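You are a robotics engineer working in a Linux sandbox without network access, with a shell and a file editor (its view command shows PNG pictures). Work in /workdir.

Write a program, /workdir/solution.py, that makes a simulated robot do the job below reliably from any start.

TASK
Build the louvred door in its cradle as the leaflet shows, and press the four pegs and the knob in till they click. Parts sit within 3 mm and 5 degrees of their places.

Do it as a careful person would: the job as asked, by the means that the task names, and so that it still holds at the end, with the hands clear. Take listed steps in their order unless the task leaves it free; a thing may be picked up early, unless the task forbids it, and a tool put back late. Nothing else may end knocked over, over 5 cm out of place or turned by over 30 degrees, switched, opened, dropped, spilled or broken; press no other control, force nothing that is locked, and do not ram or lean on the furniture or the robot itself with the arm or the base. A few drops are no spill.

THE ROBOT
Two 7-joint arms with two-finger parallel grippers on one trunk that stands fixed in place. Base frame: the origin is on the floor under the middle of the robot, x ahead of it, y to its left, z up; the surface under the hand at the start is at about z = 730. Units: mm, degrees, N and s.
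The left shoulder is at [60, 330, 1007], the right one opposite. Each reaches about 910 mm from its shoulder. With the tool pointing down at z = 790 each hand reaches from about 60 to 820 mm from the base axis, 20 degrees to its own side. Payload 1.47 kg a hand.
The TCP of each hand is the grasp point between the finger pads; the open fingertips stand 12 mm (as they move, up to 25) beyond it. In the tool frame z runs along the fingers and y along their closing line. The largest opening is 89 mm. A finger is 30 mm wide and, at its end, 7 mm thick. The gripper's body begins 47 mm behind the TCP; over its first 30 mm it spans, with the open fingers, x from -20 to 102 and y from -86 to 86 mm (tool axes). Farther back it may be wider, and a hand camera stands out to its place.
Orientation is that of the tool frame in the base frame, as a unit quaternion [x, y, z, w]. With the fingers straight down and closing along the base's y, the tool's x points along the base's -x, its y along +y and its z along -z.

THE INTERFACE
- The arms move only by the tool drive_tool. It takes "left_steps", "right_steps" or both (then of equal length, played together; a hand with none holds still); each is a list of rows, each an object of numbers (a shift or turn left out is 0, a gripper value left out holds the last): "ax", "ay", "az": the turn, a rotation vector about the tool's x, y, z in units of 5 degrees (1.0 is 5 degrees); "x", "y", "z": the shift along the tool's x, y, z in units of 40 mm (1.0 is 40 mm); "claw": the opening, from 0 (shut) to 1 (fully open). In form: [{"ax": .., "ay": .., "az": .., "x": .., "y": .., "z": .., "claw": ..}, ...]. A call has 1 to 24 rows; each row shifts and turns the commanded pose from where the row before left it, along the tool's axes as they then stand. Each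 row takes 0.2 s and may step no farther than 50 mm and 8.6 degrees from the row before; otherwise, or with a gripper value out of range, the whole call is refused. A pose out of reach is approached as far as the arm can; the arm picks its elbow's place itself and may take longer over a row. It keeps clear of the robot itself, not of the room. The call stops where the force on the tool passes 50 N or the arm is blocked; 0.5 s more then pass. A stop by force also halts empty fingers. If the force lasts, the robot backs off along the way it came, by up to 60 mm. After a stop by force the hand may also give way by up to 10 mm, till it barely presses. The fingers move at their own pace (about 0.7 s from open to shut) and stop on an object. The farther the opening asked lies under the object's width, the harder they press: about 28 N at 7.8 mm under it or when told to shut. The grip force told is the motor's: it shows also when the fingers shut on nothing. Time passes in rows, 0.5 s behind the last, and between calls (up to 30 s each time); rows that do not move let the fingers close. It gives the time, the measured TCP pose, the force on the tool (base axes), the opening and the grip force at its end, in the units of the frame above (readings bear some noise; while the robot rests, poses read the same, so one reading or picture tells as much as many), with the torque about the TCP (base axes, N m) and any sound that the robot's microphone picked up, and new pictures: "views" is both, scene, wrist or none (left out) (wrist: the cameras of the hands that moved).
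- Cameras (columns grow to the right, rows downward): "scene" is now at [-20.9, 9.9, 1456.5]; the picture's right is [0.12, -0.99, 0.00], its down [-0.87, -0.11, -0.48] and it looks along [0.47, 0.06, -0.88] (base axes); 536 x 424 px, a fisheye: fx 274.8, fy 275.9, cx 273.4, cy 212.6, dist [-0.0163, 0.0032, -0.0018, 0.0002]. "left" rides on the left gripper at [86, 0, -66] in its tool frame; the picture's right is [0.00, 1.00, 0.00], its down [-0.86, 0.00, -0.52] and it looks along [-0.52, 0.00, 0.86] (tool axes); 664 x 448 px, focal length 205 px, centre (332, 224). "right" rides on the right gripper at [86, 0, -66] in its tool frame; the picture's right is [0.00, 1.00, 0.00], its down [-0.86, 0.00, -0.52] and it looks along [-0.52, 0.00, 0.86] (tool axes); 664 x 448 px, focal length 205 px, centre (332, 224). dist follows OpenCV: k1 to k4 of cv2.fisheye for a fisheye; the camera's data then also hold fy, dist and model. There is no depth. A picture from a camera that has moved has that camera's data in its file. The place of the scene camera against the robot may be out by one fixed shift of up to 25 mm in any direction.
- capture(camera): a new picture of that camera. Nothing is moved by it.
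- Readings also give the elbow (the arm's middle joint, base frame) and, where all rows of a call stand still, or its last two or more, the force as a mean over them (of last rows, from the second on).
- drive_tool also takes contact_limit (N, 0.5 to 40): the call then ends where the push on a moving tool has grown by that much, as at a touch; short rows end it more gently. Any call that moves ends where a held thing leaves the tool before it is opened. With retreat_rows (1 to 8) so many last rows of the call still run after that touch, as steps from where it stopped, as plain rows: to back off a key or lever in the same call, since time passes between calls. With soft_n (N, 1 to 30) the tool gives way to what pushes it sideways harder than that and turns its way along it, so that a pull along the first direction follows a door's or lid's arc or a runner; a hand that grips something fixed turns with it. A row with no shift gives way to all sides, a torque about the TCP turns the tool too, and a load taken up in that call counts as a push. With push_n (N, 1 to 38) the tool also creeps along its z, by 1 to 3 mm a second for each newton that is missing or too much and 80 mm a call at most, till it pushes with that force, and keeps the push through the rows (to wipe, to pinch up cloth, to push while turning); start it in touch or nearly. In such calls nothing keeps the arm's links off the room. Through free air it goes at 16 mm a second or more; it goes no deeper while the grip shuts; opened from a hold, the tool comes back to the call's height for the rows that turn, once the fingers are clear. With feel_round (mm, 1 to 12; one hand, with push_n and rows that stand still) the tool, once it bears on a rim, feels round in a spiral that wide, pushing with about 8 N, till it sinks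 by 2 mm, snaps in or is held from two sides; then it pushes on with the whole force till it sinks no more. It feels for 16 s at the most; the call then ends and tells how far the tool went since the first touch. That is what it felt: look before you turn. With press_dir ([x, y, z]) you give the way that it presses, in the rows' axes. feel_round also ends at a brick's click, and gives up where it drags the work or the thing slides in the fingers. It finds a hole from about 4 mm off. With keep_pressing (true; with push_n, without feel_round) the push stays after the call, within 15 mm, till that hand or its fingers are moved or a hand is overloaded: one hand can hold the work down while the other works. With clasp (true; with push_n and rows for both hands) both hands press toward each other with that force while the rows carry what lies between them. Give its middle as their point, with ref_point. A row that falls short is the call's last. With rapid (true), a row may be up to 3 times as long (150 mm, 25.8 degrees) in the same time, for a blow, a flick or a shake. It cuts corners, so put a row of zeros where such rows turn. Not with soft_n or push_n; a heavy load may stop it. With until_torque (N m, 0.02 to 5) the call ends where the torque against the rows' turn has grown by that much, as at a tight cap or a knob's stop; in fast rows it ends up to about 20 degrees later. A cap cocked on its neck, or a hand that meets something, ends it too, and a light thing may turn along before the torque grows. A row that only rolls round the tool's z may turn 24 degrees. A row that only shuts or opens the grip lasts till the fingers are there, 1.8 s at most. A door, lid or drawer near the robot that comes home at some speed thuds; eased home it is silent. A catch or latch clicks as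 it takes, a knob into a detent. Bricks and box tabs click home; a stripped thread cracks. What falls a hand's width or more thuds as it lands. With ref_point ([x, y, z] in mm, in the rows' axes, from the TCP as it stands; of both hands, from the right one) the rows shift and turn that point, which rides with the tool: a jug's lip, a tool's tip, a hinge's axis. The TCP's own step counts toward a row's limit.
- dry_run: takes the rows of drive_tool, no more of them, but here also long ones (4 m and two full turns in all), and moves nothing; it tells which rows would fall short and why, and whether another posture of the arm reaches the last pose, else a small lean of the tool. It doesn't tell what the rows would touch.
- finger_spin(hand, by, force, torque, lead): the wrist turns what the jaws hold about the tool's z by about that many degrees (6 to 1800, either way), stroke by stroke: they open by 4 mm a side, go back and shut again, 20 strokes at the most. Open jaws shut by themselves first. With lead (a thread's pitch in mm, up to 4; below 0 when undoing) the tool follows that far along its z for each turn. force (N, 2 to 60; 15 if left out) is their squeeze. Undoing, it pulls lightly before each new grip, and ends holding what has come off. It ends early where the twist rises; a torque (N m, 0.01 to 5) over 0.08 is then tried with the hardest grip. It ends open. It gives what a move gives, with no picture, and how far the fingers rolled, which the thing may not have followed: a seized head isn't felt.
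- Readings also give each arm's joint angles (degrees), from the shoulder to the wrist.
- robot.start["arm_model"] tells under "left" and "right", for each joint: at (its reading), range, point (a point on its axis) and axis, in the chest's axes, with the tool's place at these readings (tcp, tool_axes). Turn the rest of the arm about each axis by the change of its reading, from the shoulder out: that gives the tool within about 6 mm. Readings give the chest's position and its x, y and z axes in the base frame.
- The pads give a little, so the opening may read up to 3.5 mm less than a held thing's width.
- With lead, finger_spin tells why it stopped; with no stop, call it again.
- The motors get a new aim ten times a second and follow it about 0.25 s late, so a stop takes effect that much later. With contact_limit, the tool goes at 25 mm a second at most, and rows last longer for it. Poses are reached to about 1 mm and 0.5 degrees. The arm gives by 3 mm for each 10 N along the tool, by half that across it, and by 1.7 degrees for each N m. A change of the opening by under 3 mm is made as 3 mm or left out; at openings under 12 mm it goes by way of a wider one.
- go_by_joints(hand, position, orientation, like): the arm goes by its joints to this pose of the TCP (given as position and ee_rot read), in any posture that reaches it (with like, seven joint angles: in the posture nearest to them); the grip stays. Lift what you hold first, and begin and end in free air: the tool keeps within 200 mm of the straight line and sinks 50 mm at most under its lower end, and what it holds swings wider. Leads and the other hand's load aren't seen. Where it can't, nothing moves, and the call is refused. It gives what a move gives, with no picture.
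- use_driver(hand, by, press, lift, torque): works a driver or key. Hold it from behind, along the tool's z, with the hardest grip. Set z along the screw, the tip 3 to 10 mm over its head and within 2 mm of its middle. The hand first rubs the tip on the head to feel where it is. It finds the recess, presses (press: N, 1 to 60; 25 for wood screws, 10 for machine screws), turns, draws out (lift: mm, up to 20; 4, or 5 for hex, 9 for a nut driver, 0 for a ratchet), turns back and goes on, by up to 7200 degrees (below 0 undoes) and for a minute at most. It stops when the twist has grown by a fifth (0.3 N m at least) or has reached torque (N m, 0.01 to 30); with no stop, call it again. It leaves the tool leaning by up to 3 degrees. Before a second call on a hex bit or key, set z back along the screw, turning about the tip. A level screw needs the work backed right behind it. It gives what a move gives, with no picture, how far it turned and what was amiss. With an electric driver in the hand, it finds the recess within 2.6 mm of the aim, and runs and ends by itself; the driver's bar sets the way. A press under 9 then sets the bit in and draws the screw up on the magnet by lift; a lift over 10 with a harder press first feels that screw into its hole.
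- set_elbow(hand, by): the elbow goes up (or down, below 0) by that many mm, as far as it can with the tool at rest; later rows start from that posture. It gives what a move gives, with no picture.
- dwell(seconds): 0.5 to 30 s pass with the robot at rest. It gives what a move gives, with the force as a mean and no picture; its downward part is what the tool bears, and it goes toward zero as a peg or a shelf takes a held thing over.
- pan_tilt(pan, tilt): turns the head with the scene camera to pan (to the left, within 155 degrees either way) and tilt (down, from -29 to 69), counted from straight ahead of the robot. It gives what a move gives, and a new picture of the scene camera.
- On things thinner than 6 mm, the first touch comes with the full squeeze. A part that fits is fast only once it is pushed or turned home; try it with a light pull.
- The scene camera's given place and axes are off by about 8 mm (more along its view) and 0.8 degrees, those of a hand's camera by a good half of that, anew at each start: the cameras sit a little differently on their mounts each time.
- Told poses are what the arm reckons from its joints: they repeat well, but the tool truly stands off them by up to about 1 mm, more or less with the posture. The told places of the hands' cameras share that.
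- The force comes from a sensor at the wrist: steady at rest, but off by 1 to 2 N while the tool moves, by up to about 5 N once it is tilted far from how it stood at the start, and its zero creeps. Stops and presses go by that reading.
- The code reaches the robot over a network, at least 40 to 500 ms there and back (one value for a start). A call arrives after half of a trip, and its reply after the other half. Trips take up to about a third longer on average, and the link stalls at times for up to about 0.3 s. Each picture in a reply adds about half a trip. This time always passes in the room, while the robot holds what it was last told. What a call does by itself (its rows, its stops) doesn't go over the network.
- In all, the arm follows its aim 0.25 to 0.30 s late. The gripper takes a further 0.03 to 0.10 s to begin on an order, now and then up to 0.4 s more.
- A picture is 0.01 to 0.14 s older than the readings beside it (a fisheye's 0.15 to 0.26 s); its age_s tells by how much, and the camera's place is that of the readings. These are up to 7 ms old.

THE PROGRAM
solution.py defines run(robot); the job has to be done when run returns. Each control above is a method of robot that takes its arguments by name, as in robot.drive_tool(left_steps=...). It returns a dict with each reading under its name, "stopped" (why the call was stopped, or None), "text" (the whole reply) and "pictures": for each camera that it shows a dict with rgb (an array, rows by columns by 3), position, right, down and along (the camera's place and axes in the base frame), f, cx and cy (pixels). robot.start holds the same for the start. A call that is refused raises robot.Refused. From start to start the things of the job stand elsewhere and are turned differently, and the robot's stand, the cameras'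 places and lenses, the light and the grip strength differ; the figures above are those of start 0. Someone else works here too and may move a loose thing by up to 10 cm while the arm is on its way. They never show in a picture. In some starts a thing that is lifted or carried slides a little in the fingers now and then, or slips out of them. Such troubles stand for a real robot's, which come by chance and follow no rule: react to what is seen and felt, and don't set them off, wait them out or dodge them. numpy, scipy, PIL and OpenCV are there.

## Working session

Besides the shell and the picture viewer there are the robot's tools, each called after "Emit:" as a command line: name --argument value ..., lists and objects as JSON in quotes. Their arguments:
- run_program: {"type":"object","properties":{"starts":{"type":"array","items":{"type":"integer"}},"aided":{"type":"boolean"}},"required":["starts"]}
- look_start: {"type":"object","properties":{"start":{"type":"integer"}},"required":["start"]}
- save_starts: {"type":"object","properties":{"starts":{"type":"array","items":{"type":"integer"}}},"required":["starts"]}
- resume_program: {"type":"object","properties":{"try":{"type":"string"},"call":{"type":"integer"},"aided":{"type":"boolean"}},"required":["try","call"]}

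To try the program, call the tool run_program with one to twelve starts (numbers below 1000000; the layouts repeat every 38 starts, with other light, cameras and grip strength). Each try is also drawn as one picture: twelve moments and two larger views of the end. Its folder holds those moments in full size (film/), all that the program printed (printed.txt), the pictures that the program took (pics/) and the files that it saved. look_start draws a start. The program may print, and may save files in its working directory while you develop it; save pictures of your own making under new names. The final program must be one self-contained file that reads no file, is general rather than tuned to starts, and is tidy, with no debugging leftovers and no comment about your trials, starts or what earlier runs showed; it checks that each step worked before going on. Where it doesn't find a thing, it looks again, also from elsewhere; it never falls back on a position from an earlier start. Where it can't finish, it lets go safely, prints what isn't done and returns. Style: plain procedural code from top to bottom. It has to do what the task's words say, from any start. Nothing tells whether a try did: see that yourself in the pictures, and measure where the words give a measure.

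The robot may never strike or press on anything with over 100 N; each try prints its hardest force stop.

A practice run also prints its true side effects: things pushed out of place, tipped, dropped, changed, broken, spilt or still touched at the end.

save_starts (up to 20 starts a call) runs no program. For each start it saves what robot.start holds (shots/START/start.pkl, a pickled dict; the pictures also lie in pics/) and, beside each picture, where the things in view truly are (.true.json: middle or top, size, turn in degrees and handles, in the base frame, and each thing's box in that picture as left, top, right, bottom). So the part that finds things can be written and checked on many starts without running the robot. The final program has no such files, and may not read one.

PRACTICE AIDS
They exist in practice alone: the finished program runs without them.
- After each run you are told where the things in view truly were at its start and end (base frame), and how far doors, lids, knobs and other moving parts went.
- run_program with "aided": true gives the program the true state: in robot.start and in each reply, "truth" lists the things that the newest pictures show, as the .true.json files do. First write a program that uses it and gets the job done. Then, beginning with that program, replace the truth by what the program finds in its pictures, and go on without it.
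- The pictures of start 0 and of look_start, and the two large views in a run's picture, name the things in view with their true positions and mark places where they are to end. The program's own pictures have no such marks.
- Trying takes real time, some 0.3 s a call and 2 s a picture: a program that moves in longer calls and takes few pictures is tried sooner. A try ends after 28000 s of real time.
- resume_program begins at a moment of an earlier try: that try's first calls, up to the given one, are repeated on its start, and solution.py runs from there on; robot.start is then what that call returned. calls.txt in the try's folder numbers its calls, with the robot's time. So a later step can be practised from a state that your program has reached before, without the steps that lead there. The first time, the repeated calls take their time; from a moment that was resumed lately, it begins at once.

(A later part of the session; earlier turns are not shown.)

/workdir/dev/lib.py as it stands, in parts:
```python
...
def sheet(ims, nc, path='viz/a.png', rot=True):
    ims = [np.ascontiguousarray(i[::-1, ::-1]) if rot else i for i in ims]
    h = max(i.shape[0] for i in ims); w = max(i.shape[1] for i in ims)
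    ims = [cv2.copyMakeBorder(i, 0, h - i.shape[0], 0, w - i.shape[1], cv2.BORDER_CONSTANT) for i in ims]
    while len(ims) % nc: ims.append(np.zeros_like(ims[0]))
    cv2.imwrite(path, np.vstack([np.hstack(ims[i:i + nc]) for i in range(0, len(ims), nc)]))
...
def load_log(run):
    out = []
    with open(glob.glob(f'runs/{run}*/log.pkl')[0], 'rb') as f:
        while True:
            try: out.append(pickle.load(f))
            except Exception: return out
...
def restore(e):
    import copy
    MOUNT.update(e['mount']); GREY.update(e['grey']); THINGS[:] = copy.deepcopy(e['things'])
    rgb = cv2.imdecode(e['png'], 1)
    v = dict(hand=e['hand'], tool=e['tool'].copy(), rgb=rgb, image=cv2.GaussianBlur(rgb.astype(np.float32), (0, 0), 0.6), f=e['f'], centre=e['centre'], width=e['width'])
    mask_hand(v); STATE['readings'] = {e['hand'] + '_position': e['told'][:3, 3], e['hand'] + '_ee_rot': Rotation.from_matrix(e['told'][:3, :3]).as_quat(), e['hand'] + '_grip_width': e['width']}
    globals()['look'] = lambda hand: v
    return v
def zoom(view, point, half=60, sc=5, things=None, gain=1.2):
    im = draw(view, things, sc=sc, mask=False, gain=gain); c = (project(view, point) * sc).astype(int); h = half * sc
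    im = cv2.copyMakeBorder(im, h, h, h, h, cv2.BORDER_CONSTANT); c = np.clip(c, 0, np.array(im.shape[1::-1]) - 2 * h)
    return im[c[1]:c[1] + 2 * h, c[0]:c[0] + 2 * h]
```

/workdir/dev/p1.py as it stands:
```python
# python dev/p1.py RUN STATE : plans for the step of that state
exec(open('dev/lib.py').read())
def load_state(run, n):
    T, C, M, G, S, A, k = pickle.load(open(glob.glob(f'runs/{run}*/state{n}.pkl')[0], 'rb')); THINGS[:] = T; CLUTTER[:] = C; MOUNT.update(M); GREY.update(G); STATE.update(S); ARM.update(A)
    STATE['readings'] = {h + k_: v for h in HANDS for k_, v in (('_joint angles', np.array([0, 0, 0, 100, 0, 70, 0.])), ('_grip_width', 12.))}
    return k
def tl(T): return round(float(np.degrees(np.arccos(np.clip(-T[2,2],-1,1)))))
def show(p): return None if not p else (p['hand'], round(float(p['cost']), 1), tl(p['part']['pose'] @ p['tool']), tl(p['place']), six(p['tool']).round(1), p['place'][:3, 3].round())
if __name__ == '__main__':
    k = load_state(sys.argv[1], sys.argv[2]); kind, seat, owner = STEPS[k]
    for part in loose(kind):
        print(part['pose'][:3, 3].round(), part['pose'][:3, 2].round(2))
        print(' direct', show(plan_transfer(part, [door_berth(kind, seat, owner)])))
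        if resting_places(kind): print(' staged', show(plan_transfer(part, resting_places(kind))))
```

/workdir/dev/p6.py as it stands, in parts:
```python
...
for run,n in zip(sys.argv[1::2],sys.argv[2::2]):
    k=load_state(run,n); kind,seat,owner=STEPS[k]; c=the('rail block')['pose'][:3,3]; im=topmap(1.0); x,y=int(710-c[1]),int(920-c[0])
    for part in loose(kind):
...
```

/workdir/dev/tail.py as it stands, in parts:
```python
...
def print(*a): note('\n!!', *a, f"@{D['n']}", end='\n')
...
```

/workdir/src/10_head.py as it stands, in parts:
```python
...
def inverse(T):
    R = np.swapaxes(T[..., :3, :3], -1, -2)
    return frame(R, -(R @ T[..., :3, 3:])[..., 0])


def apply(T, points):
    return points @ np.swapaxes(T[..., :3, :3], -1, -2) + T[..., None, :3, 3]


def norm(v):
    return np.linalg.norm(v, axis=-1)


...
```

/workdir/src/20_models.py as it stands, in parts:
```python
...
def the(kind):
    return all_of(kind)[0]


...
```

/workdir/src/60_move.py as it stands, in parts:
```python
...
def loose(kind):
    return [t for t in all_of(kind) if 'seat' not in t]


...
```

Emit:
run_program --starts '[23,24,25,26,27,28,29,30,31,32,33,34]' --aided true

```text
start 23: the program ran to its end; ended at 112 s after 51 calls; force stops 0; side effects: none; picture: runs/035_start23/film.png
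truly, at the start (base frame, mm): hinge stile middle [374.0, 175.0, 763.0], turned -100.0 degrees; knob stile middle [307.0, 187.0, 763.0], turned -100.0 degrees; tenoned rail middle [390.0, -120.0, 820.0], turned -90.0 degrees; tenoned rail middle [404.0, -290.0, 744.0], turned -79.0 degrees; louvre slat middle [480.0, -105.0, 808.0], turned -90.0 degrees; louvre slat middle [480.0, -165.0, 808.0], turned -90.0 degrees; louvre slat middle [480.0, -225.0, 808.0], turned -90.0 degrees; louvre slat middle [550.0, -105.0, 808.0], turned -90.0 degrees; louvre slat middle [550.0, -165.0, 808.0], turned -90.0 degrees; louvre slat middle [550.0, -225.0, 808.0], turned -90.0 degrees; louvre slat middle [620.0, -105.0, 808.0], turned -90.0 degrees; louvre slat middle [620.0, -165.0, 808.0], turned -90.0 degrees; louvre slat middle [620.0, -225.0, 808.0], turned -90.0 degrees; walnut peg middle [426.0, -77.0, 736.0], turned 77.0 degrees; walnut peg middle [273.0, -83.0, 736.0], turned -126.0 degrees; walnut peg middle [320.0, -160.0, 759.0], turned 90.0 degrees
truly, at the end (base frame, mm): hinge stile middle [374.0, 175.0, 763.0], turned -100.0 degrees; knob stile middle [307.0, 187.0, 763.0], turned -100.0 degrees; tenoned rail middle [390.0, -120.0, 820.0], turned -90.0 degrees; tenoned rail middle [404.0, -290.0, 744.0], turned -79.0 degrees; louvre slat middle [480.0, -105.0, 808.0], turned -90.0 degrees; louvre slat middle [480.0, -165.0, 808.0], turned -90.0 degrees; louvre slat middle [480.0, -225.0, 808.0], turned -90.0 degrees; louvre slat middle [550.0, -105.0, 808.0], turned -90.0 degrees; louvre slat middle [550.0, -165.0, 808.0], turned -90.0 degrees; louvre slat middle [550.0, -225.0, 808.0], turned -90.0 degrees; louvre slat middle [620.0, -105.0, 808.0],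 turned -90.0 degrees; louvre slat middle [620.0, -165.0, 808.0], turned -90.0 degrees; louvre slat middle [620.0, -225.0, 808.0], turned -90.0 degrees; walnut peg middle [426.0, -77.0, 736.0], turned 77.0 degrees; walnut peg middle [273.0, -83.0, 736.0], turned -126.0 degrees; walnut peg middle [320.0, -160.0, 759.0], turned 90.0 degrees

start 24: the program ran to its end; ended at 123 s after 54 calls; force stops 0; side effects: none; picture: runs/035_start24/film.png
truly, at the start (base frame, mm): hinge stile middle [336.0, 193.0, 763.0], turned -92.0 degrees; knob stile middle [268.0, 195.0, 763.0], turned -92.0 degrees; tenoned rail middle [340.0, -70.0, 820.0], turned -90.0 degrees; tenoned rail middle [340.0, -150.0, 820.0], turned -90.0 degrees; louvre slat middle [438.0, -95.0, 808.0], turned -88.0 degrees; louvre slat middle [440.0, -155.0, 808.0], turned -88.0 degrees; louvre slat middle [442.0, -214.0, 808.0], turned -88.0 degrees; louvre slat middle [508.0, -92.0, 808.0], turned -88.0 degrees; louvre slat middle [510.0, -152.0, 808.0], turned -88.0 degrees; louvre slat middle [512.0, -212.0, 808.0], turned -88.0 degrees; louvre slat middle [578.0, -90.0, 808.0], turned -88.0 degrees; louvre slat middle [580.0, -150.0, 808.0], turned -88.0 degrees; louvre slat middle [582.0, -210.0, 808.0], turned -88.0 degrees; walnut peg middle [226.0, -13.0, 736.0], turned -113.0 degrees; walnut peg middle [379.0, -35.0, 736.0], turned 90.0 degrees; walnut peg middle [360.0, -232.0, 736.0], turned -151.0 degrees
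truly, at the end (base frame, mm): hinge stile middle [336.0, 193.0, 763.0], turned -92.0 degrees; knob stile middle [268.0, 195.0, 763.0], turned -92.0 degrees; tenoned rail middle [340.0, -70.0, 820.0], turned -90.0 degrees; tenoned rail middle [340.0, -150.0, 820.0], turned -90.0 degrees; louvre slat middle [438.0, -95.0, 808.0], turned -88.0 degrees; louvre slat middle [440.0, -155.0, 808.0], turned -88.0 degrees; louvre slat middle [442.0, -214.0, 808.0], turned -88.0 degrees; louvre slat middle [508.0, -92.0, 808.0], turned -88.0 degrees; louvre slat middle [510.0, -152.0, 808.0], turned -88.0 degrees; louvre slat middle [512.0, -212.0, 808.0], turned -88.0 degrees; louvre slat middle [578.0, -90.0, 808.0], turned -88.0 degrees; louvre slat middle [580.0, -150.0, 808.0], turned -88.0 degrees; walnut peg middle [226.0, -13.0, 736.0], turned -113.0 degrees; walnut peg middle [379.0, -35.0, 736.0], turned 90.0 degrees; walnut peg middle [360.0, -232.0, 736.0], turned -151.0 degrees; walnut peg middle [301.0, -239.0, 736.0], turned 80.0 degrees

start 25: the program ran to its end; ended at 109 s after 51 calls; force stops 0; side effects: none; picture: runs/035_start25/film.png
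truly, at the start (base frame, mm): hinge stile middle [411.0, 353.0, 763.0], turned -90.0 degrees; knob stile middle [343.0, 353.0, 763.0], turned -90.0 degrees; tenoned rail middle [440.0, -20.0, 820.0], turned -90.0 degrees; tenoned rail middle [440.0, -100.0, 820.0], turned -90.0 degrees; louvre slat middle [522.0, -5.0, 808.0], turned -81.0 degrees; louvre slat middle [531.0, -64.0, 808.0], turned -81.0 degrees; louvre slat middle [540.0, -123.0, 808.0], turned -81.0 degrees; louvre slat middle [592.0, 6.0, 808.0], turned -81.0 degrees; louvre slat middle [600.0, -53.0, 808.0], turned -81.0 degrees; louvre slat middle [609.0, -113.0, 808.0], turned -81.0 degrees; louvre slat middle [661.0, 16.0, 808.0], turned -81.0 degrees; louvre slat middle [670.0, -43.0, 808.0], turned -81.0 degrees; louvre slat middle [679.0, -102.0, 808.0], turned -81.0 degrees; walnut peg middle [370.0, 16.0, 759.0], turned 90.0 degrees; walnut peg middle [328.0, -138.0, 736.0], turned 96.0 degrees; walnut peg middle [370.0, -60.0, 759.0], turned 90.0 degrees
truly, at the end (base frame, mm): hinge stile middle [411.0, 353.0, 763.0], turned -90.0 degrees; knob stile middle [343.0, 353.0, 763.0], turned -90.0 degrees; tenoned rail middle [440.0, -20.0, 820.0], turned -90.0 degrees; tenoned rail middle [440.0, -100.0, 820.0], turned -90.0 degrees; louvre slat middle [522.0, -5.0, 808.0], turned -81.0 degrees; louvre slat middle [531.0, -64.0, 808.0], turned -81.0 degrees; louvre slat middle [540.0, -123.0, 808.0], turned -81.0 degrees; louvre slat middle [592.0, 6.0, 808.0], turned -81.0 degrees; louvre slat middle [600.0, -53.0, 808.0], turned -81.0 degrees; louvre slat middle [609.0, -113.0, 808.0], turned -81.0 degrees; louvre slat middle [661.0, 16.0, 808.0], turned -81.0 degrees; louvre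 slat middle [670.0, -43.0, 808.0], turned -81.0 degrees; louvre slat middle [679.0, -102.0, 808.0], turned -81.0 degrees; walnut peg middle [370.0, 16.0, 759.0], turned 90.0 degrees; walnut peg middle [328.0, -138.0, 736.0], turned 96.0 degrees; walnut peg middle [370.0, -60.0, 759.0], turned 90.0 degrees

start 26: the program ran to its end; ended at 110 s after 53 calls; force stops 0; side effects: none; picture: runs/035_start26/film.png
truly, at the start (base frame, mm): hinge stile middle [326.0, 337.0, 763.0], turned -90.0 degrees; knob stile middle [258.0, 338.0, 763.0], turned -90.0 degrees; tenoned rail middle [340.0, 30.0, 820.0], turned -90.0 degrees; tenoned rail middle [360.0, -139.0, 814.0], turned -152.0 degrees; louvre slat middle [430.0, 45.0, 808.0], turned -90.0 degrees; louvre slat middle [430.0, -15.0, 808.0], turned -90.0 degrees; louvre slat middle [430.0, -75.0, 808.0], turned -90.0 degrees; louvre slat middle [500.0, 45.0, 808.0], turned -90.0 degrees; louvre slat middle [500.0, -15.0, 808.0], turned -90.0 degrees; louvre slat middle [500.0, -75.0, 808.0], turned -90.0 degrees; louvre slat middle [570.0, 45.0, 808.0], turned -90.0 degrees; louvre slat middle [570.0, -15.0, 808.0], turned -90.0 degrees; louvre slat middle [570.0, -75.0, 808.0], turned -90.0 degrees; walnut peg middle [228.0, 67.0, 736.0], turned -93.0 degrees; walnut peg middle [381.0, 64.0, 736.0], turned -88.0 degrees; walnut peg middle [270.0, -10.0, 759.0], turned 90.0 degrees
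truly, at the end (base frame, mm): hinge stile middle [326.0, 337.0, 763.0], turned -90.0 degrees; knob stile middle [258.0, 338.0, 763.0], turned -90.0 degrees; tenoned rail middle [340.0, 30.0, 820.0], turned -90.0 degrees; tenoned rail middle [360.0, -139.0, 814.0], turned -152.0 degrees; louvre slat middle [430.0, 45.0, 808.0], turned -90.0 degrees; louvre slat middle [430.0, -15.0, 808.0], turned -90.0 degrees; louvre slat middle [430.0, -75.0, 808.0], turned -90.0 degrees; louvre slat middle [500.0, 45.0, 808.0], turned -90.0 degrees; louvre slat middle [500.0, -15.0, 808.0], turned -90.0 degrees; louvre slat middle [500.0, -75.0, 808.0], turned -90.0 degrees; louvre slat middle [570.0, 45.0, 808.0], turned -90.0 degrees; louvre slat middle [570.0, -15.0, 808.0], turned -90.0 degrees; louvre slat middle [570.0, -75.0, 808.0], turned -90.0 degrees; walnut peg middle [228.0, 67.0, 736.0], turned -93.0 degrees; walnut peg middle [381.0, 64.0, 736.0], turned -88.0 degrees; walnut peg middle [270.0, -134.0, 736.0], turned -40.0 degrees

start 27: the program ran to its end; ended at 102 s after 51 calls; force stops 0; side effects: none; picture: runs/035_start27/film.png
truly, at the start (base frame, mm): hinge stile middle [472.0, 224.0, 763.0], turned -88.0 degrees; knob stile middle [404.0, 222.0, 763.0], turned -88.0 degrees; tenoned rail middle [490.0, -70.0, 820.0], turned -90.0 degrees; tenoned rail middle [490.0, -150.0, 820.0], turned -90.0 degrees; louvre slat middle [587.0, -69.0, 808.0], turned -97.0 degrees; louvre slat middle [580.0, -128.0, 808.0], turned -97.0 degrees; louvre slat middle [573.0, -188.0, 808.0], turned -97.0 degrees; louvre slat middle [657.0, -77.0, 808.0], turned -97.0 degrees; louvre slat middle [650.0, -136.0, 808.0], turned -97.0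 degrees; louvre slat middle [642.0, -196.0, 808.0], turned -97.0 degrees; louvre slat middle [726.0, -85.0, 808.0], turned -97.0 degrees; louvre slat middle [719.0, -145.0, 808.0], turned -97.0 degrees; louvre slat middle [712.0, -204.0, 808.0], turned -97.0 degrees; walnut peg middle [379.0, -22.0, 736.0], turned 90.0 degrees; walnut peg middle [371.0, -192.0, 736.0], turned 149.0 degrees; walnut peg middle [488.0, -231.0, 736.0], turned 163.0 degrees
truly, at the end (base frame, mm): hinge stile middle [472.0, 224.0, 763.0], turned -88.0 degrees; knob stile middle [404.0, 222.0, 763.0], turned -88.0 degrees; tenoned rail middle [490.0, -70.0, 820.0], turned -90.0 degrees; tenoned rail middle [490.0, -150.0, 820.0], turned -90.0 degrees; louvre slat middle [587.0, -69.0, 808.0], turned -97.0 degrees; louvre slat middle [580.0, -128.0, 808.0], turned -97.0 degrees; louvre slat middle [573.0, -188.0, 808.0], turned -97.0 degrees; louvre slat middle [650.0, -136.0, 808.0], turned -97.0 degrees; louvre slat middle [642.0, -196.0, 808.0], turned -97.0 degrees; walnut peg middle [379.0, -22.0, 736.0], turned 90.0 degrees; walnut peg middle [371.0, -192.0, 736.0], turned 149.0 degrees; walnut peg middle [488.0, -231.0, 736.0], turned 163.0 degrees; walnut peg middle [420.0, -148.0, 759.0], turned 90.0 degrees; white knob middle [420.0, -186.0, 766.0], turned 90.0 degrees; door cradle middle [615.0, 210.0, 845.0], turned -90.0 degrees; rail holder middle [455.0, -110.0, 745.0], turned -90.0 degrees

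start 28: the program ran to its end; ended at 100 s after 51 calls; force stops 0; side effects: none; picture: runs/035_start28/film.png
truly, at the start (base frame, mm): hinge stile middle [419.0, 327.0, 763.0], turned -90.0 degrees; knob stile middle [351.0, 327.0, 763.0], turned -90.0 degrees; tenoned rail middle [440.0, 30.0, 820.0], turned -90.0 degrees; tenoned rail middle [440.0, -50.0, 820.0], turned -90.0 degrees; louvre slat middle [530.0, 45.0, 808.0], turned -90.0 degrees; louvre slat middle [530.0, -15.0, 808.0], turned -90.0 degrees; louvre slat middle [530.0, -75.0, 808.0], turned -90.0 degrees; louvre slat middle [600.0, 45.0, 808.0], turned -90.0 degrees; louvre slat middle [600.0, -15.0, 808.0], turned -90.0 degrees; louvre slat middle [600.0, -75.0, 808.0], turned -90.0 degrees; louvre slat middle [670.0, 45.0, 808.0], turned -90.0 degrees; louvre slat middle [670.0, -15.0, 808.0], turned -90.0 degrees; louvre slat middle [670.0, -75.0, 808.0], turned -90.0 degrees; walnut peg middle [479.0, 20.0, 736.0], turned 78.0 degrees; walnut peg middle [334.0, 9.0, 736.0], turned -86.0 degrees; walnut peg middle [388.0, -128.0, 736.0], turned 140.0 degrees
truly, at the end (base frame, mm): hinge stile middle [419.0, 327.0, 763.0], turned -90.0 degrees; knob stile middle [351.0, 327.0, 763.0], turned -90.0 degrees; tenoned rail middle [440.0, 30.0, 820.0], turned -90.0 degrees; tenoned rail middle [440.0, -50.0, 820.0], turned -90.0 degrees; louvre slat middle [530.0, 45.0, 808.0], turned -90.0 degrees; louvre slat middle [530.0, -15.0, 808.0], turned -90.0 degrees; louvre slat middle [530.0, -75.0, 808.0], turned -90.0 degrees; louvre slat middle [600.0, 45.0, 808.0], turned -90.0 degrees; louvre slat middle [600.0, -15.0, 808.0], turned -90.0 degrees;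 louvre slat middle [600.0, -75.0, 808.0], turned -90.0 degrees; louvre slat middle [670.0, 45.0, 808.0], turned -90.0 degrees; louvre slat middle [670.0, -15.0, 808.0], turned -90.0 degrees; louvre slat middle [670.0, -75.0, 808.0], turned -90.0 degrees; walnut peg middle [479.0, 20.0, 736.0], turned 78.0 degrees; walnut peg middle [334.0, 9.0, 736.0], turned -86.0 degrees; walnut peg middle [388.0, -128.0, 736.0], turned 140.0 degrees

start 29: the program ran to its end; ended at 111 s after 52 calls; force stops 0; side effects: none; picture: runs/035_start29/film.png
truly, at the start (base frame, mm): hinge stile middle [434.0, 313.0, 763.0], turned -91.0 degrees; knob stile middle [366.0, 314.0, 763.0], turned -91.0 degrees; tenoned rail middle [440.0, -20.0, 820.0], turned -90.0 degrees; tenoned rail middle [440.0, -100.0, 820.0], turned -90.0 degrees; louvre slat middle [527.0, -22.0, 808.0], turned -94.0 degrees; louvre slat middle [522.0, -81.0, 808.0], turned -94.0 degrees; louvre slat middle [518.0, -141.0, 808.0], turned -94.0 degrees; louvre slat middle [596.0, -27.0, 808.0], turned -94.0 degrees; louvre slat middle [592.0, -87.0, 808.0], turned -94.0 degrees; louvre slat middle [587.0, -146.0, 808.0], turned -94.0 degrees; louvre slat middle [666.0, -32.0, 808.0], turned -94.0 degrees; louvre slat middle [662.0, -92.0, 808.0], turned -94.0 degrees; louvre slat middle [657.0, -152.0, 808.0], turned -94.0 degrees; walnut peg middle [422.0, 60.0, 736.0], turned 153.0 degrees; walnut peg middle [370.0, -22.0, 759.0], turned 90.0 degrees; walnut peg middle [370.0, -60.0, 759.0], turned 90.0 degrees
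truly, at the end (base frame, mm): hinge stile middle [434.0, 313.0, 763.0], turned -91.0 degrees; knob stile middle [366.0, 314.0, 763.0], turned -91.0 degrees; tenoned rail middle [440.0, -20.0, 820.0], turned -90.0 degrees; tenoned rail middle [440.0, -100.0, 820.0], turned -90.0 degrees; louvre slat middle [527.0, -22.0, 808.0], turned -94.0 degrees; louvre slat middle [522.0, -81.0, 808.0], turned -94.0 degrees; louvre slat middle [518.0, -141.0, 808.0], turned -94.0 degrees; louvre slat middle [596.0, -27.0, 808.0], turned -94.0 degrees; louvre slat middle [592.0, -87.0, 808.0], turned -94.0 degrees; louvre slat middle [587.0, -146.0, 808.0], turned -94.0 degrees; louvre slat middle [666.0, -32.0, 808.0], turned -94.0 degrees; louvre slat middle [662.0, -92.0, 808.0], turned -94.0 degrees; louvre slat middle [657.0, -152.0, 808.0], turned -94.0 degrees; walnut peg middle [422.0, 60.0, 736.0], turned 153.0 degrees; walnut peg middle [370.0, -22.0, 759.0], turned 90.0 degrees; walnut peg middle [370.0, -60.0, 759.0], turned 90.0 degrees

start 30: the program ran to its end; ended at 105 s after 51 calls; force stops 0; side effects: none; picture: runs/035_start30/film.png
truly, at the start (base frame, mm): hinge stile middle [434.0, 331.0, 763.0], turned -101.0 degrees; knob stile middle [367.0, 344.0, 763.0], turned -101.0 degrees; tenoned rail middle [440.0, -20.0, 820.0], turned -90.0 degrees; tenoned rail middle [435.0, -263.0, 750.0], turned 146.0 degrees; louvre slat middle [538.0, -30.0, 808.0], turned -90.0 degrees; louvre slat middle [538.0, -90.0, 808.0], turned -90.0 degrees; louvre slat middle [538.0, -150.0, 808.0], turned -90.0 degrees; louvre slat middle [608.0, -30.0, 808.0], turned -90.0 degrees; louvre slat middle [608.0, -90.0, 808.0], turned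 -90.0 degrees; louvre slat middle [608.0, -150.0, 808.0], turned -90.0 degrees; louvre slat middle [678.0, -31.0, 808.0], turned -90.0 degrees; louvre slat middle [678.0, -91.0, 808.0], turned -90.0 degrees; louvre slat middle [678.0, -151.0, 808.0], turned -90.0 degrees; walnut peg middle [370.0, 16.0, 759.0], turned 90.0 degrees; walnut peg middle [480.0, -66.0, 736.0], turned -84.0 degrees; walnut peg middle [370.0, -60.0, 759.0], turned 90.0 degrees
truly, at the end (base frame, mm): hinge stile middle [434.0, 331.0, 763.0], turned -101.0 degrees; knob stile middle [367.0, 344.0, 763.0], turned -101.0 degrees; tenoned rail middle [440.0, -20.0, 820.0], turned -90.0 degrees; tenoned rail middle [435.0, -263.0, 750.0], turned 146.0 degrees; louvre slat middle [538.0, -30.0, 808.0], turned -90.0 degrees; louvre slat middle [538.0, -90.0, 808.0], turned -90.0 degrees; louvre slat middle [538.0, -150.0, 808.0], turned -90.0 degrees; louvre slat middle [608.0, -30.0, 808.0], turned -90.0 degrees; louvre slat middle [608.0, -90.0, 808.0], turned -90.0 degrees; louvre slat middle [608.0, -150.0, 808.0], turned -90.0 degrees; louvre slat middle [678.0, -31.0, 808.0], turned -90.0 degrees; louvre slat middle [678.0, -91.0, 808.0], turned -90.0 degrees; walnut peg middle [370.0, 16.0, 759.0], turned 90.0 degrees; walnut peg middle [480.0, -66.0, 736.0], turned -84.0 degrees; walnut peg middle [370.0, -60.0, 759.0], turned 90.0 degrees; walnut peg middle [441.0, -90.0, 759.0], turned -177.0 degrees

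start 31: the program ran to its end; ended at 109 s after 50 calls; force stops 0; side effects: none; picture: runs/035_start31/film.png
truly, at the start (base frame, mm): hinge stile middle [467.0, 200.0, 763.0], turned -85.0 degrees; knob stile middle [399.0, 194.0, 763.0], turned -85.0 degrees; tenoned rail middle [490.0, -70.0, 820.0], turned -90.0 degrees; tenoned rail middle [451.0, -238.0, 744.0], turned 97.0 degrees; louvre slat middle [580.0, -55.0, 808.0], turned -90.0 degrees; louvre slat middle [580.0, -115.0, 808.0], turned -90.0 degrees; louvre slat middle [580.0, -175.0, 808.0], turned -90.0 degrees; louvre slat middle [650.0, -55.0, 808.0], turned -90.0 degrees; louvre slat middle [650.0, -115.0, 808.0], turned -90.0 degrees; louvre slat middle [650.0, -175.0, 808.0], turned -90.0 degrees; louvre slat middle [720.0, -55.0, 808.0], turned -90.0 degrees; louvre slat middle [720.0, -115.0, 808.0], turned -90.0 degrees; louvre slat middle [720.0, -175.0, 808.0], turned -90.0 degrees; walnut peg middle [376.0, -105.0, 736.0], turned -108.0 degrees; walnut peg middle [380.0, -58.0, 736.0], turned -86.0 degrees; walnut peg middle [420.0, -110.0, 759.0], turned 90.0 degrees
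truly, at the end (base frame, mm): hinge stile middle [467.0, 200.0, 763.0], turned -85.0 degrees; knob stile middle [399.0, 194.0, 763.0], turned -85.0 degrees; tenoned rail middle [490.0, -70.0, 820.0], turned -90.0 degrees; tenoned rail middle [451.0, -238.0, 744.0], turned 97.0 degrees; louvre slat middle [580.0, -55.0, 808.0], turned -90.0 degrees; louvre slat middle [580.0, -115.0, 808.0], turned -90.0 degrees; louvre slat middle [580.0, -175.0, 808.0], turned -90.0 degrees; louvre slat middle [650.0, -55.0, 808.0], turned -90.0 degrees; louvre slat middle [650.0, -115.0, 808.0], turned -90.0 degrees; louvre slat middle [650.0, -175.0, 808.0], turned -90.0 degrees; walnut peg middle [376.0, -105.0, 736.0], turned -108.0 degrees; walnut peg middle [380.0, -58.0, 736.0], turned -86.0 degrees; walnut peg middle [420.0, -110.0, 759.0], turned 90.0 degrees; walnut peg middle [420.0, -148.0, 759.0], turned 90.0 degrees; white knob middle [420.0, -186.0, 766.0], turned 90.0 degrees; stile holder middle [433.0, 197.0, 747.0], turned -85.0 degrees

start 32: the program ran to its end; ended at 117 s after 52 calls; force stops 0; side effects: none; picture: runs/035_start32/film.png
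truly, at the start (base frame, mm): hinge stile middle [373.0, 193.0, 763.0], turned -91.0 degrees; knob stile middle [305.0, 194.0, 763.0], turned -91.0 degrees; tenoned rail middle [390.0, -120.0, 820.0], turned -90.0 degrees; tenoned rail middle [390.0, -200.0, 820.0], turned -90.0 degrees; louvre slat middle [491.0, -106.0, 808.0], turned -94.0 degrees; louvre slat middle [487.0, -166.0, 808.0], turned -94.0 degrees; louvre slat middle [483.0, -226.0, 808.0], turned -94.0 degrees; louvre slat middle [561.0, -111.0, 808.0], turned -94.0 degrees; louvre slat middle [557.0, -171.0, 808.0], turned -94.0 degrees; louvre slat middle [553.0, -230.0, 808.0], turned -94.0 degrees; louvre slat middle [631.0, -116.0, 808.0], turned -94.0 degrees; louvre slat middle [627.0, -175.0, 808.0], turned -94.0 degrees; louvre slat middle [623.0, -235.0, 808.0], turned -94.0 degrees; walnut peg middle [336.0, -39.0, 736.0], turned -12.0 degrees; walnut peg middle [282.0, -95.0, 736.0], turned 89.0 degrees; walnut peg middle [384.0, -280.0, 736.0], turned 45.0 degrees
truly, at the end (base frame, mm): hinge stile middle [373.0, 193.0, 763.0], turned -91.0 degrees; knob stile middle [305.0, 194.0, 763.0], turned -91.0 degrees; tenoned rail middle [390.0, -120.0, 820.0], turned -90.0 degrees; tenoned rail middle [390.0, -200.0, 820.0], turned -90.0 degrees; louvre slat middle [491.0, -106.0, 808.0], turned -94.0 degrees; louvre slat middle [487.0, -166.0, 808.0], turned -94.0 degrees; louvre slat middle [483.0, -226.0, 808.0], turned -94.0 degrees; louvre slat middle [561.0, -111.0, 808.0], turned -94.0 degrees; louvre slat middle [557.0, -171.0, 808.0], turned -94.0 degrees; louvre slat middle [553.0, -230.0, 808.0], turned -94.0 degrees; louvre slat middle [631.0, -116.0, 808.0], turned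 -94.0 degrees; louvre slat middle [627.0, -175.0, 808.0], turned -94.0 degrees; louvre slat middle [623.0, -235.0, 808.0], turned -94.0 degrees; walnut peg middle [336.0, -39.0, 736.0], turned -12.0 degrees; walnut peg middle [282.0, -95.0, 736.0], turned 89.0 degrees; walnut peg middle [384.0, -280.0, 736.0], turned 45.0 degrees

start 33: the program ran to its end; ended at 111 s after 52 calls; force stops 0; side effects: none; picture: runs/035_start33/film.png
truly, at the start (base frame, mm): hinge stile middle [372.0, 273.0, 763.0], turned -95.0 degrees; knob stile middle [304.0, 280.0, 763.0], turned -95.0 degrees; tenoned rail middle [390.0, -20.0, 820.0], turned -90.0 degrees; tenoned rail middle [390.0, -100.0, 820.0], turned -90.0 degrees; louvre slat middle [492.0, -10.0, 808.0], turned -91.0 degrees; louvre slat middle [491.0, -70.0, 808.0], turned -91.0 degrees; louvre slat middle [491.0, -130.0, 808.0], turned -91.0 degrees; louvre slat middle [562.0, -10.0, 808.0], turned -91.0 degrees; louvre slat middle [561.0, -70.0, 808.0], turned -91.0 degrees; louvre slat middle [561.0, -130.0, 808.0], turned -91.0 degrees; louvre slat middle [632.0, -11.0, 808.0], turned -91.0 degrees; louvre slat middle [631.0, -71.0, 808.0], turned -91.0 degrees; louvre slat middle [631.0, -131.0, 808.0], turned -91.0 degrees; walnut peg middle [320.0, 16.0, 759.0], turned 90.0 degrees; walnut peg middle [426.0, -34.0, 736.0], turned -94.0 degrees; walnut peg middle [405.0, -172.0, 736.0], turned -25.0 degrees
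truly, at the end (base frame, mm): hinge stile middle [372.0, 273.0, 763.0], turned -95.0 degrees; knob stile middle [304.0, 280.0, 763.0], turned -95.0 degrees; tenoned rail middle [390.0, -20.0, 820.0], turned -90.0 degrees; tenoned rail middle [390.0, -100.0, 820.0], turned -90.0 degrees; louvre slat middle [492.0, -10.0, 808.0], turned -91.0 degrees; louvre slat middle [491.0, -70.0, 808.0], turned -91.0 degrees; louvre slat middle [491.0, -130.0, 808.0], turned -91.0 degrees; louvre slat middle [562.0, -10.0, 808.0], turned -91.0 degrees; louvre slat middle [561.0, -70.0, 808.0], turned -91.0 degrees; louvre slat middle [561.0, -130.0, 808.0], turned -91.0 degrees; louvre slat middle [632.0, -11.0, 808.0], turned -91.0 degrees; louvre slat middle [631.0, -71.0, 808.0], turned -91.0 degrees; louvre slat middle [631.0, -131.0, 808.0], turned -91.0 degrees; walnut peg middle [320.0, 16.0, 759.0], turned 90.0 degrees; walnut peg middle [426.0, -34.0, 736.0], turned -94.0 degrees; walnut peg middle [405.0, -172.0, 736.0], turned -25.0 degrees

start 34: the program ran to its end; ended at 112 s after 52 calls; force stops 0; side effects: none; picture: runs/035_start34/film.png
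truly, at the start (base frame, mm): hinge stile middle [381.0, 244.0, 763.0], turned -87.0 degrees; knob stile middle [313.0, 240.0, 763.0], turned -87.0 degrees; tenoned rail middle [390.0, -20.0, 820.0], turned -90.0 degrees; tenoned rail middle [390.0, -100.0, 820.0], turned -90.0 degrees; louvre slat middle [481.0, -23.0, 808.0], turned -96.0 degrees; louvre slat middle [474.0, -83.0, 808.0], turned -96.0 degrees; louvre slat middle [468.0, -142.0, 808.0], turned -96.0 degrees; louvre slat middle [550.0, -31.0, 808.0], turned -96.0 degrees; louvre slat middle [544.0, -90.0, 808.0], turned -96.0 degrees; louvre slat middle [537.0, -150.0, 808.0], turned -96.0 degrees; louvre slat middle [620.0, -38.0, 808.0], turned -96.0 degrees; louvre slat middle [613.0, -98.0, 808.0], turned -96.0 degrees; louvre slat middle [607.0, -158.0, 808.0], turned -96.0 degrees; walnut peg middle [275.0, 31.0, 736.0], turned -99.0 degrees; walnut peg middle [275.0, -45.0, 736.0], turned 94.0 degrees; walnut peg middle [357.0, -171.0, 736.0], turned -160.0 degrees
truly, at the end (base frame, mm): hinge stile middle [381.0, 244.0, 763.0], turned -87.0 degrees; knob stile middle [313.0, 240.0, 763.0], turned -87.0 degrees; tenoned rail middle [390.0, -20.0, 820.0], turned -90.0 degrees; tenoned rail middle [390.0, -100.0, 820.0], turned -90.0 degrees; louvre slat middle [481.0, -23.0, 808.0], turned -96.0 degrees; louvre slat middle [474.0, -83.0, 808.0], turned -96.0 degrees; louvre slat middle [468.0, -142.0, 808.0], turned -96.0 degrees; louvre slat middle [550.0, -31.0, 808.0], turned -96.0 degrees; louvre slat middle [544.0, -90.0, 808.0], turned -96.0 degrees; louvre slat middle [537.0, -150.0, 808.0], turned -96.0 degrees; louvre slat middle [620.0, -38.0, 808.0], turned -96.0 degrees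; louvre slat middle [613.0, -98.0, 808.0], turned -96.0 degrees; louvre slat middle [607.0, -158.0, 808.0], turned -96.0 degrees; walnut peg middle [275.0, 31.0, 736.0], turned -99.0 degrees; walnut peg middle [275.0, -45.0, 736.0], turned 94.0 degrees; walnut peg middle [357.0, -171.0, 736.0], turned -160.0 degrees
```

Emit:
run_program --starts '[35,36,37]' --aided true

```text
start 35: the program ran to its end; ended at 114 s after 50 calls; force stops 0; side effects: none; picture: runs/036_start35/film.png
truly, at the start (base frame, mm): hinge stile middle [406.0, 228.0, 763.0], turned -91.0 degrees; knob stile middle [338.0, 229.0, 763.0], turned -91.0 degrees; tenoned rail middle [440.0, -120.0, 820.0], turned -90.0 degrees; tenoned rail middle [440.0, -200.0, 820.0], turned -90.0 degrees; louvre slat middle [530.0, -105.0, 808.0], turned -90.0 degrees; louvre slat middle [530.0, -165.0, 808.0], turned -90.0 degrees; louvre slat middle [530.0, -225.0, 808.0], turned -90.0 degrees; louvre slat middle [600.0, -105.0, 808.0], turned -90.0 degrees; louvre slat middle [600.0, -165.0, 808.0], turned -90.0 degrees; louvre slat middle [600.0, -225.0, 808.0], turned -90.0 degrees; louvre slat middle [670.0, -105.0, 808.0], turned -90.0 degrees; louvre slat middle [670.0, -165.0, 808.0], turned -90.0 degrees; louvre slat middle [670.0, -225.0, 808.0], turned -90.0 degrees; walnut peg middle [480.0, -82.0, 736.0], turned 78.0 degrees; walnut peg middle [332.0, -79.0, 736.0], turned -89.0 degrees; walnut peg middle [408.0, -286.0, 736.0], turned -63.0 degrees
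truly, at the end (base frame, mm): hinge stile middle [406.0, 228.0, 763.0], turned -91.0 degrees; knob stile middle [338.0, 229.0, 763.0], turned -91.0 degrees; tenoned rail middle [440.0, -120.0, 820.0], turned -90.0 degrees; tenoned rail middle [440.0, -200.0, 820.0], turned -90.0 degrees; louvre slat middle [530.0, -105.0, 808.0], turned -90.0 degrees; louvre slat middle [530.0, -165.0, 808.0], turned -90.0 degrees; louvre slat middle [530.0, -225.0, 808.0], turned -90.0 degrees; louvre slat middle [600.0, -105.0, 808.0], turned -90.0 degrees; louvre slat middle [600.0, -165.0, 808.0], turned -90.0 degrees; louvre slat middle [600.0, -225.0, 808.0], turned -90.0 degrees; louvre slat middle [670.0, -105.0, 808.0], turned -90.0 degrees; louvre slat middle [670.0, -165.0, 808.0], turned -90.0 degrees; louvre slat middle [670.0, -225.0, 808.0], turned -90.0 degrees; walnut peg middle [480.0, -82.0, 736.0], turned 78.0 degrees; walnut peg middle [332.0, -79.0, 736.0], turned -89.0 degrees; walnut peg middle [370.0, -198.0, 759.0], turned 90.0 degrees

start 36: the program ran to its end; ended at 124 s after 54 calls; force stops 0; side effects: none; picture: runs/036_start36/film.png
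truly, at the start (base frame, mm): hinge stile middle [312.0, 126.0, 763.0], turned -92.0 degrees; knob stile middle [244.0, 129.0, 763.0], turned -92.0 degrees; tenoned rail middle [340.0, -170.0, 820.0], turned -90.0 degrees; tenoned rail middle [340.0, -250.0, 820.0], turned -90.0 degrees; louvre slat middle [421.0, -174.0, 808.0], turned -85.0 degrees; louvre slat middle [426.0, -234.0, 808.0], turned -85.0 degrees; louvre slat middle [431.0, -293.0, 808.0], turned -85.0 degrees; louvre slat middle [490.0, -168.0, 808.0], turned -85.0 degrees; louvre slat middle [495.0, -228.0, 808.0], turned -85.0 degrees; louvre slat middle [500.0, -288.0, 808.0], turned -85.0 degrees; louvre slat middle [560.0, -162.0, 808.0], turned -85.0 degrees; louvre slat middle [565.0, -222.0, 808.0], turned -85.0 degrees; louvre slat middle [570.0, -282.0, 808.0], turned -85.0 degrees; walnut peg middle [228.0, -237.0, 736.0], turned 84.0 degrees; walnut peg middle [270.0, -172.0, 759.0], turned 90.0 degrees; walnut peg middle [270.0, -210.0, 759.0], turned 90.0 degrees
truly, at the end (base frame, mm): hinge stile middle [312.0, 126.0, 763.0], turned -92.0 degrees; knob stile middle [244.0, 129.0, 763.0], turned -92.0 degrees; tenoned rail middle [340.0, -170.0, 820.0], turned -90.0 degrees; tenoned rail middle [340.0, -250.0, 820.0], turned -90.0 degrees; louvre slat middle [421.0, -174.0, 808.0], turned -85.0 degrees; louvre slat middle [426.0, -234.0, 808.0], turned -85.0 degrees; louvre slat middle [431.0, -293.0, 808.0], turned -85.0 degrees; louvre slat middle [490.0, -168.0, 808.0], turned -85.0 degrees; louvre slat middle [495.0, -228.0, 808.0], turned -85.0 degrees; louvre slat middle [500.0, -288.0, 808.0], turned -85.0 degrees; louvre slat middle [560.0, -162.0, 808.0], turned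 -85.0 degrees; louvre slat middle [565.0, -222.0, 808.0], turned -85.0 degrees; louvre slat middle [570.0, -282.0, 808.0], turned -85.0 degrees; walnut peg middle [228.0, -237.0, 736.0], turned 84.0 degrees; walnut peg middle [270.0, -172.0, 759.0], turned 90.0 degrees; walnut peg middle [270.0, -210.0, 759.0], turned 90.0 degrees

start 37: the program ran to its end; ended at 131 s after 51 calls; force stops 0; side effects: none; picture: runs/036_start37/film.png
truly, at the start (base frame, mm): hinge stile middle [425.0, 219.0, 763.0], turned -88.0 degrees; knob stile middle [357.0, 217.0, 763.0], turned -88.0 degrees; tenoned rail middle [440.0, -120.0, 820.0], turned -90.0 degrees; tenoned rail middle [440.0, -200.0, 820.0], turned -90.0 degrees; louvre slat middle [523.0, -125.0, 808.0], turned -86.0 degrees; louvre slat middle [527.0, -185.0, 808.0], turned -86.0 degrees; louvre slat middle [531.0, -244.0, 808.0], turned -86.0 degrees; louvre slat middle [593.0, -120.0, 808.0], turned -86.0 degrees; louvre slat middle [597.0, -180.0, 808.0], turned -86.0 degrees; louvre slat middle [601.0, -240.0, 808.0], turned -86.0 degrees; louvre slat middle [663.0, -116.0, 808.0], turned -86.0 degrees; louvre slat middle [667.0, -176.0, 808.0], turned -86.0 degrees; louvre slat middle [671.0, -236.0, 808.0], turned -86.0 degrees; walnut peg middle [328.0, -152.0, 736.0], turned 94.0 degrees; walnut peg middle [370.0, -122.0, 759.0], turned 90.0 degrees; walnut peg middle [370.0, -160.0, 759.0], turned 90.0 degrees
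truly, at the end (base frame, mm): hinge stile middle [425.0, 219.0, 763.0], turned -88.0 degrees; knob stile middle [357.0, 217.0, 763.0], turned -88.0 degrees; tenoned rail middle [440.0, -120.0, 820.0], turned -90.0 degrees; tenoned rail middle [440.0, -200.0, 820.0], turned -90.0 degrees; louvre slat middle [523.0, -125.0, 808.0], turned -86.0 degrees; louvre slat middle [527.0, -185.0, 808.0], turned -86.0 degrees; louvre slat middle [531.0, -244.0, 808.0], turned -86.0 degrees; louvre slat middle [593.0, -120.0, 808.0], turned -86.0 degrees; louvre slat middle [597.0, -180.0, 808.0], turned -86.0 degrees; louvre slat middle [601.0, -240.0, 808.0], turned -86.0 degrees; louvre slat middle [663.0, -116.0, 808.0], turned -86.0 degrees; louvre slat middle [667.0, -176.0, 808.0], turned -86.0 degrees; walnut peg middle [328.0, -152.0, 736.0], turned 94.0 degrees; walnut peg middle [370.0, -122.0, 759.0], turned 90.0 degrees; walnut peg middle [370.0, -160.0, 759.0], turned 90.0 degrees; walnut peg middle [413.0, -282.0, 736.0], turned -150.0 degrees
```

```bash
cd /workdir; for d in runs/03[56]*; do echo ${d#runs/03?_} $(cat $d/out.txt | sed 's/survey t=[0-9]* cpu=[0-9]*//; s/cradle([^)]*)//; s/end t=.*//' | cut -c1-200); done
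```

```text
start23 peg:3 rail:[73, 75] peg:[73, 64, 54] knob:[60] close peg:3 [68, 71, 69]
start24 peg:2 rail:[78, 72] peg:[70, 65] knob:[59] close peg:3 [66, 66, 53]
start25 rail:[78, 80] peg:[79, 81, 67, 62] knob:[70] close [66, 61, 76, 70]
start26 rail:[73, 79] peg:[74, 70, 65, 62] knob:[57] close peg:3 [64, 76, 63]
start27 rail:[81, 77] peg:[82, 75, 73, 67] knob:[62] close peg:2 [53, 71]
start28 rail:[79, 75] peg:[71, 64, 57, 50] knob:[68] close peg:3 [79, 77, 76]
start29 peg:3 rail:[80, 79] peg:[76, 79, 82] knob:[69] close [68, 60, 80, 79]
start30 peg:3 rail:[76, 77] peg:[78, 82, 66] knob:[60] close peg:3 [65, 66, 67]
start31 peg:2 rail:[68, 73] peg:[75, 75] knob:[45] close [66, 64, 52, 52]
start32 peg:2 rail:[79, 82] peg:[73, 83] knob:[66] close peg:3 [61, 81, 76]
start33 peg:3 rail:[77, 70] peg:[80, 67, 56] knob:[62] close peg:3 [69, 71, 64]
start34 peg:3 rail:[79, 74] peg:[71, 59, 58] knob:[62] close peg:3 [75, 73, 71]
start35 peg:3 rail:[66, 77] peg:[73, 59, 58] knob:[63] close peg:3 [55, 53, 53]
start36 peg:2 rail:[71, 77] peg:[68, 71] knob:[58] close peg:3 [71, 69, 75]
start37 peg:3 rail:[79, 81] peg:[78, 76, 73] knob:[70] close [57, 52, 76, 61]
```

```bash
cd /workdir; cat > dev/q1.py <<'EOF'
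# pegs of each layout in the block's frame: found far (F), close (C), in truth (T)
exec(open('dev/p1.py').read().split("if __name__")[0])
for s in range(11, 38):
    run = f'03[456]_start{s}'; run = glob.glob(f'runs/{run}')[0][5:]
    L = load_log(run); pts = []
    def add(p, tag):
        for q in pts:
            if norm(q[0] - p) < 8:
                if tag not in q[1]: q[1] += tag
                return
        pts.append([np.array(p), tag])
    for e in L:
        for t in e['truth'] or []:
            if 'peg' in t['name']: add(t['centre'], 'T')
    load_state(run, 0); [add(t['pose'][:3, 3], 'F') for t in loose('peg')]
    load_state(run, 1); [add(t['pose'][:3, 3], 'C') for t in loose('peg')]
    B = inverse(the('rail block')['pose'])
    odd = [f"{tag}{apply(B, p[None])[0].round().astype(int).tolist()}".replace(' ', '') for p, tag in pts if 'F' not in tag or 'C' not in tag]
    if odd or len(pts) != 4: print(s, len(pts), *odd)
EOF
python dev/q1.py
```

```text
12 4 TF[-18,-120,5]
14 4 T[-76,-52,5] TF[73,85,5]
17 4 T[66,92,5]
19 4 TC[71,-96,5]
23 3
24 4 TF[74,74,5] TC[54,-123,5] C[-2,-130,5]
26 4 TF[76,74,6]
27 4 TF[-74,88,5] TF[34,-121,5]
28 5 T[74,30,5] F[-68,18,14]
29 4 C[27,-119,6]
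30 3
31 5 T[-79,5,5] TC[-75,52,5] C[-54,-455,5]
32 4 T[-73,65,5] TC[29,-120,5]
33 4 TF[72,27,6] C[6,-114,5]
34 4 T[2,-111,5]
35 4 TF[76,78,6] TC[3,-126,5]
36 3 TC[-77,-27,5]
37 4 C[8,-123,5]
```

```bash
cd /workdir; cat > dev/q2.py <<'EOF'
# python dev/q2.py tag s:x,y ... : crops of the views of that tag round a place in the block's frame
exec(open('dev/p1.py').read().split("if __name__")[0])
ims = []
for a in sys.argv[2:]:
    s, p = a.split(':'); p = np.r_[eval(p), 6]; run = glob.glob(f'runs/03[2-6]_start{s}')[-1][5:]
    L = [e for e in load_log(run) if e['tag'] == sys.argv[1]][:6]; views = [restore(e) for e in L]; load_state(run, 1)
    P = apply(the('rail block')['pose'], p[None])[0]
    for v in views: ims.append(zoom(v, P, 32, 3, loose('peg'), 1.3))
sheet(ims, 6)
EOF
python dev/q2.py close 12:-18,-120 14:-76,-52 27:34,-121 31:-79,5 32:-73,65 34:2,-111
```

```text
(no output)
```

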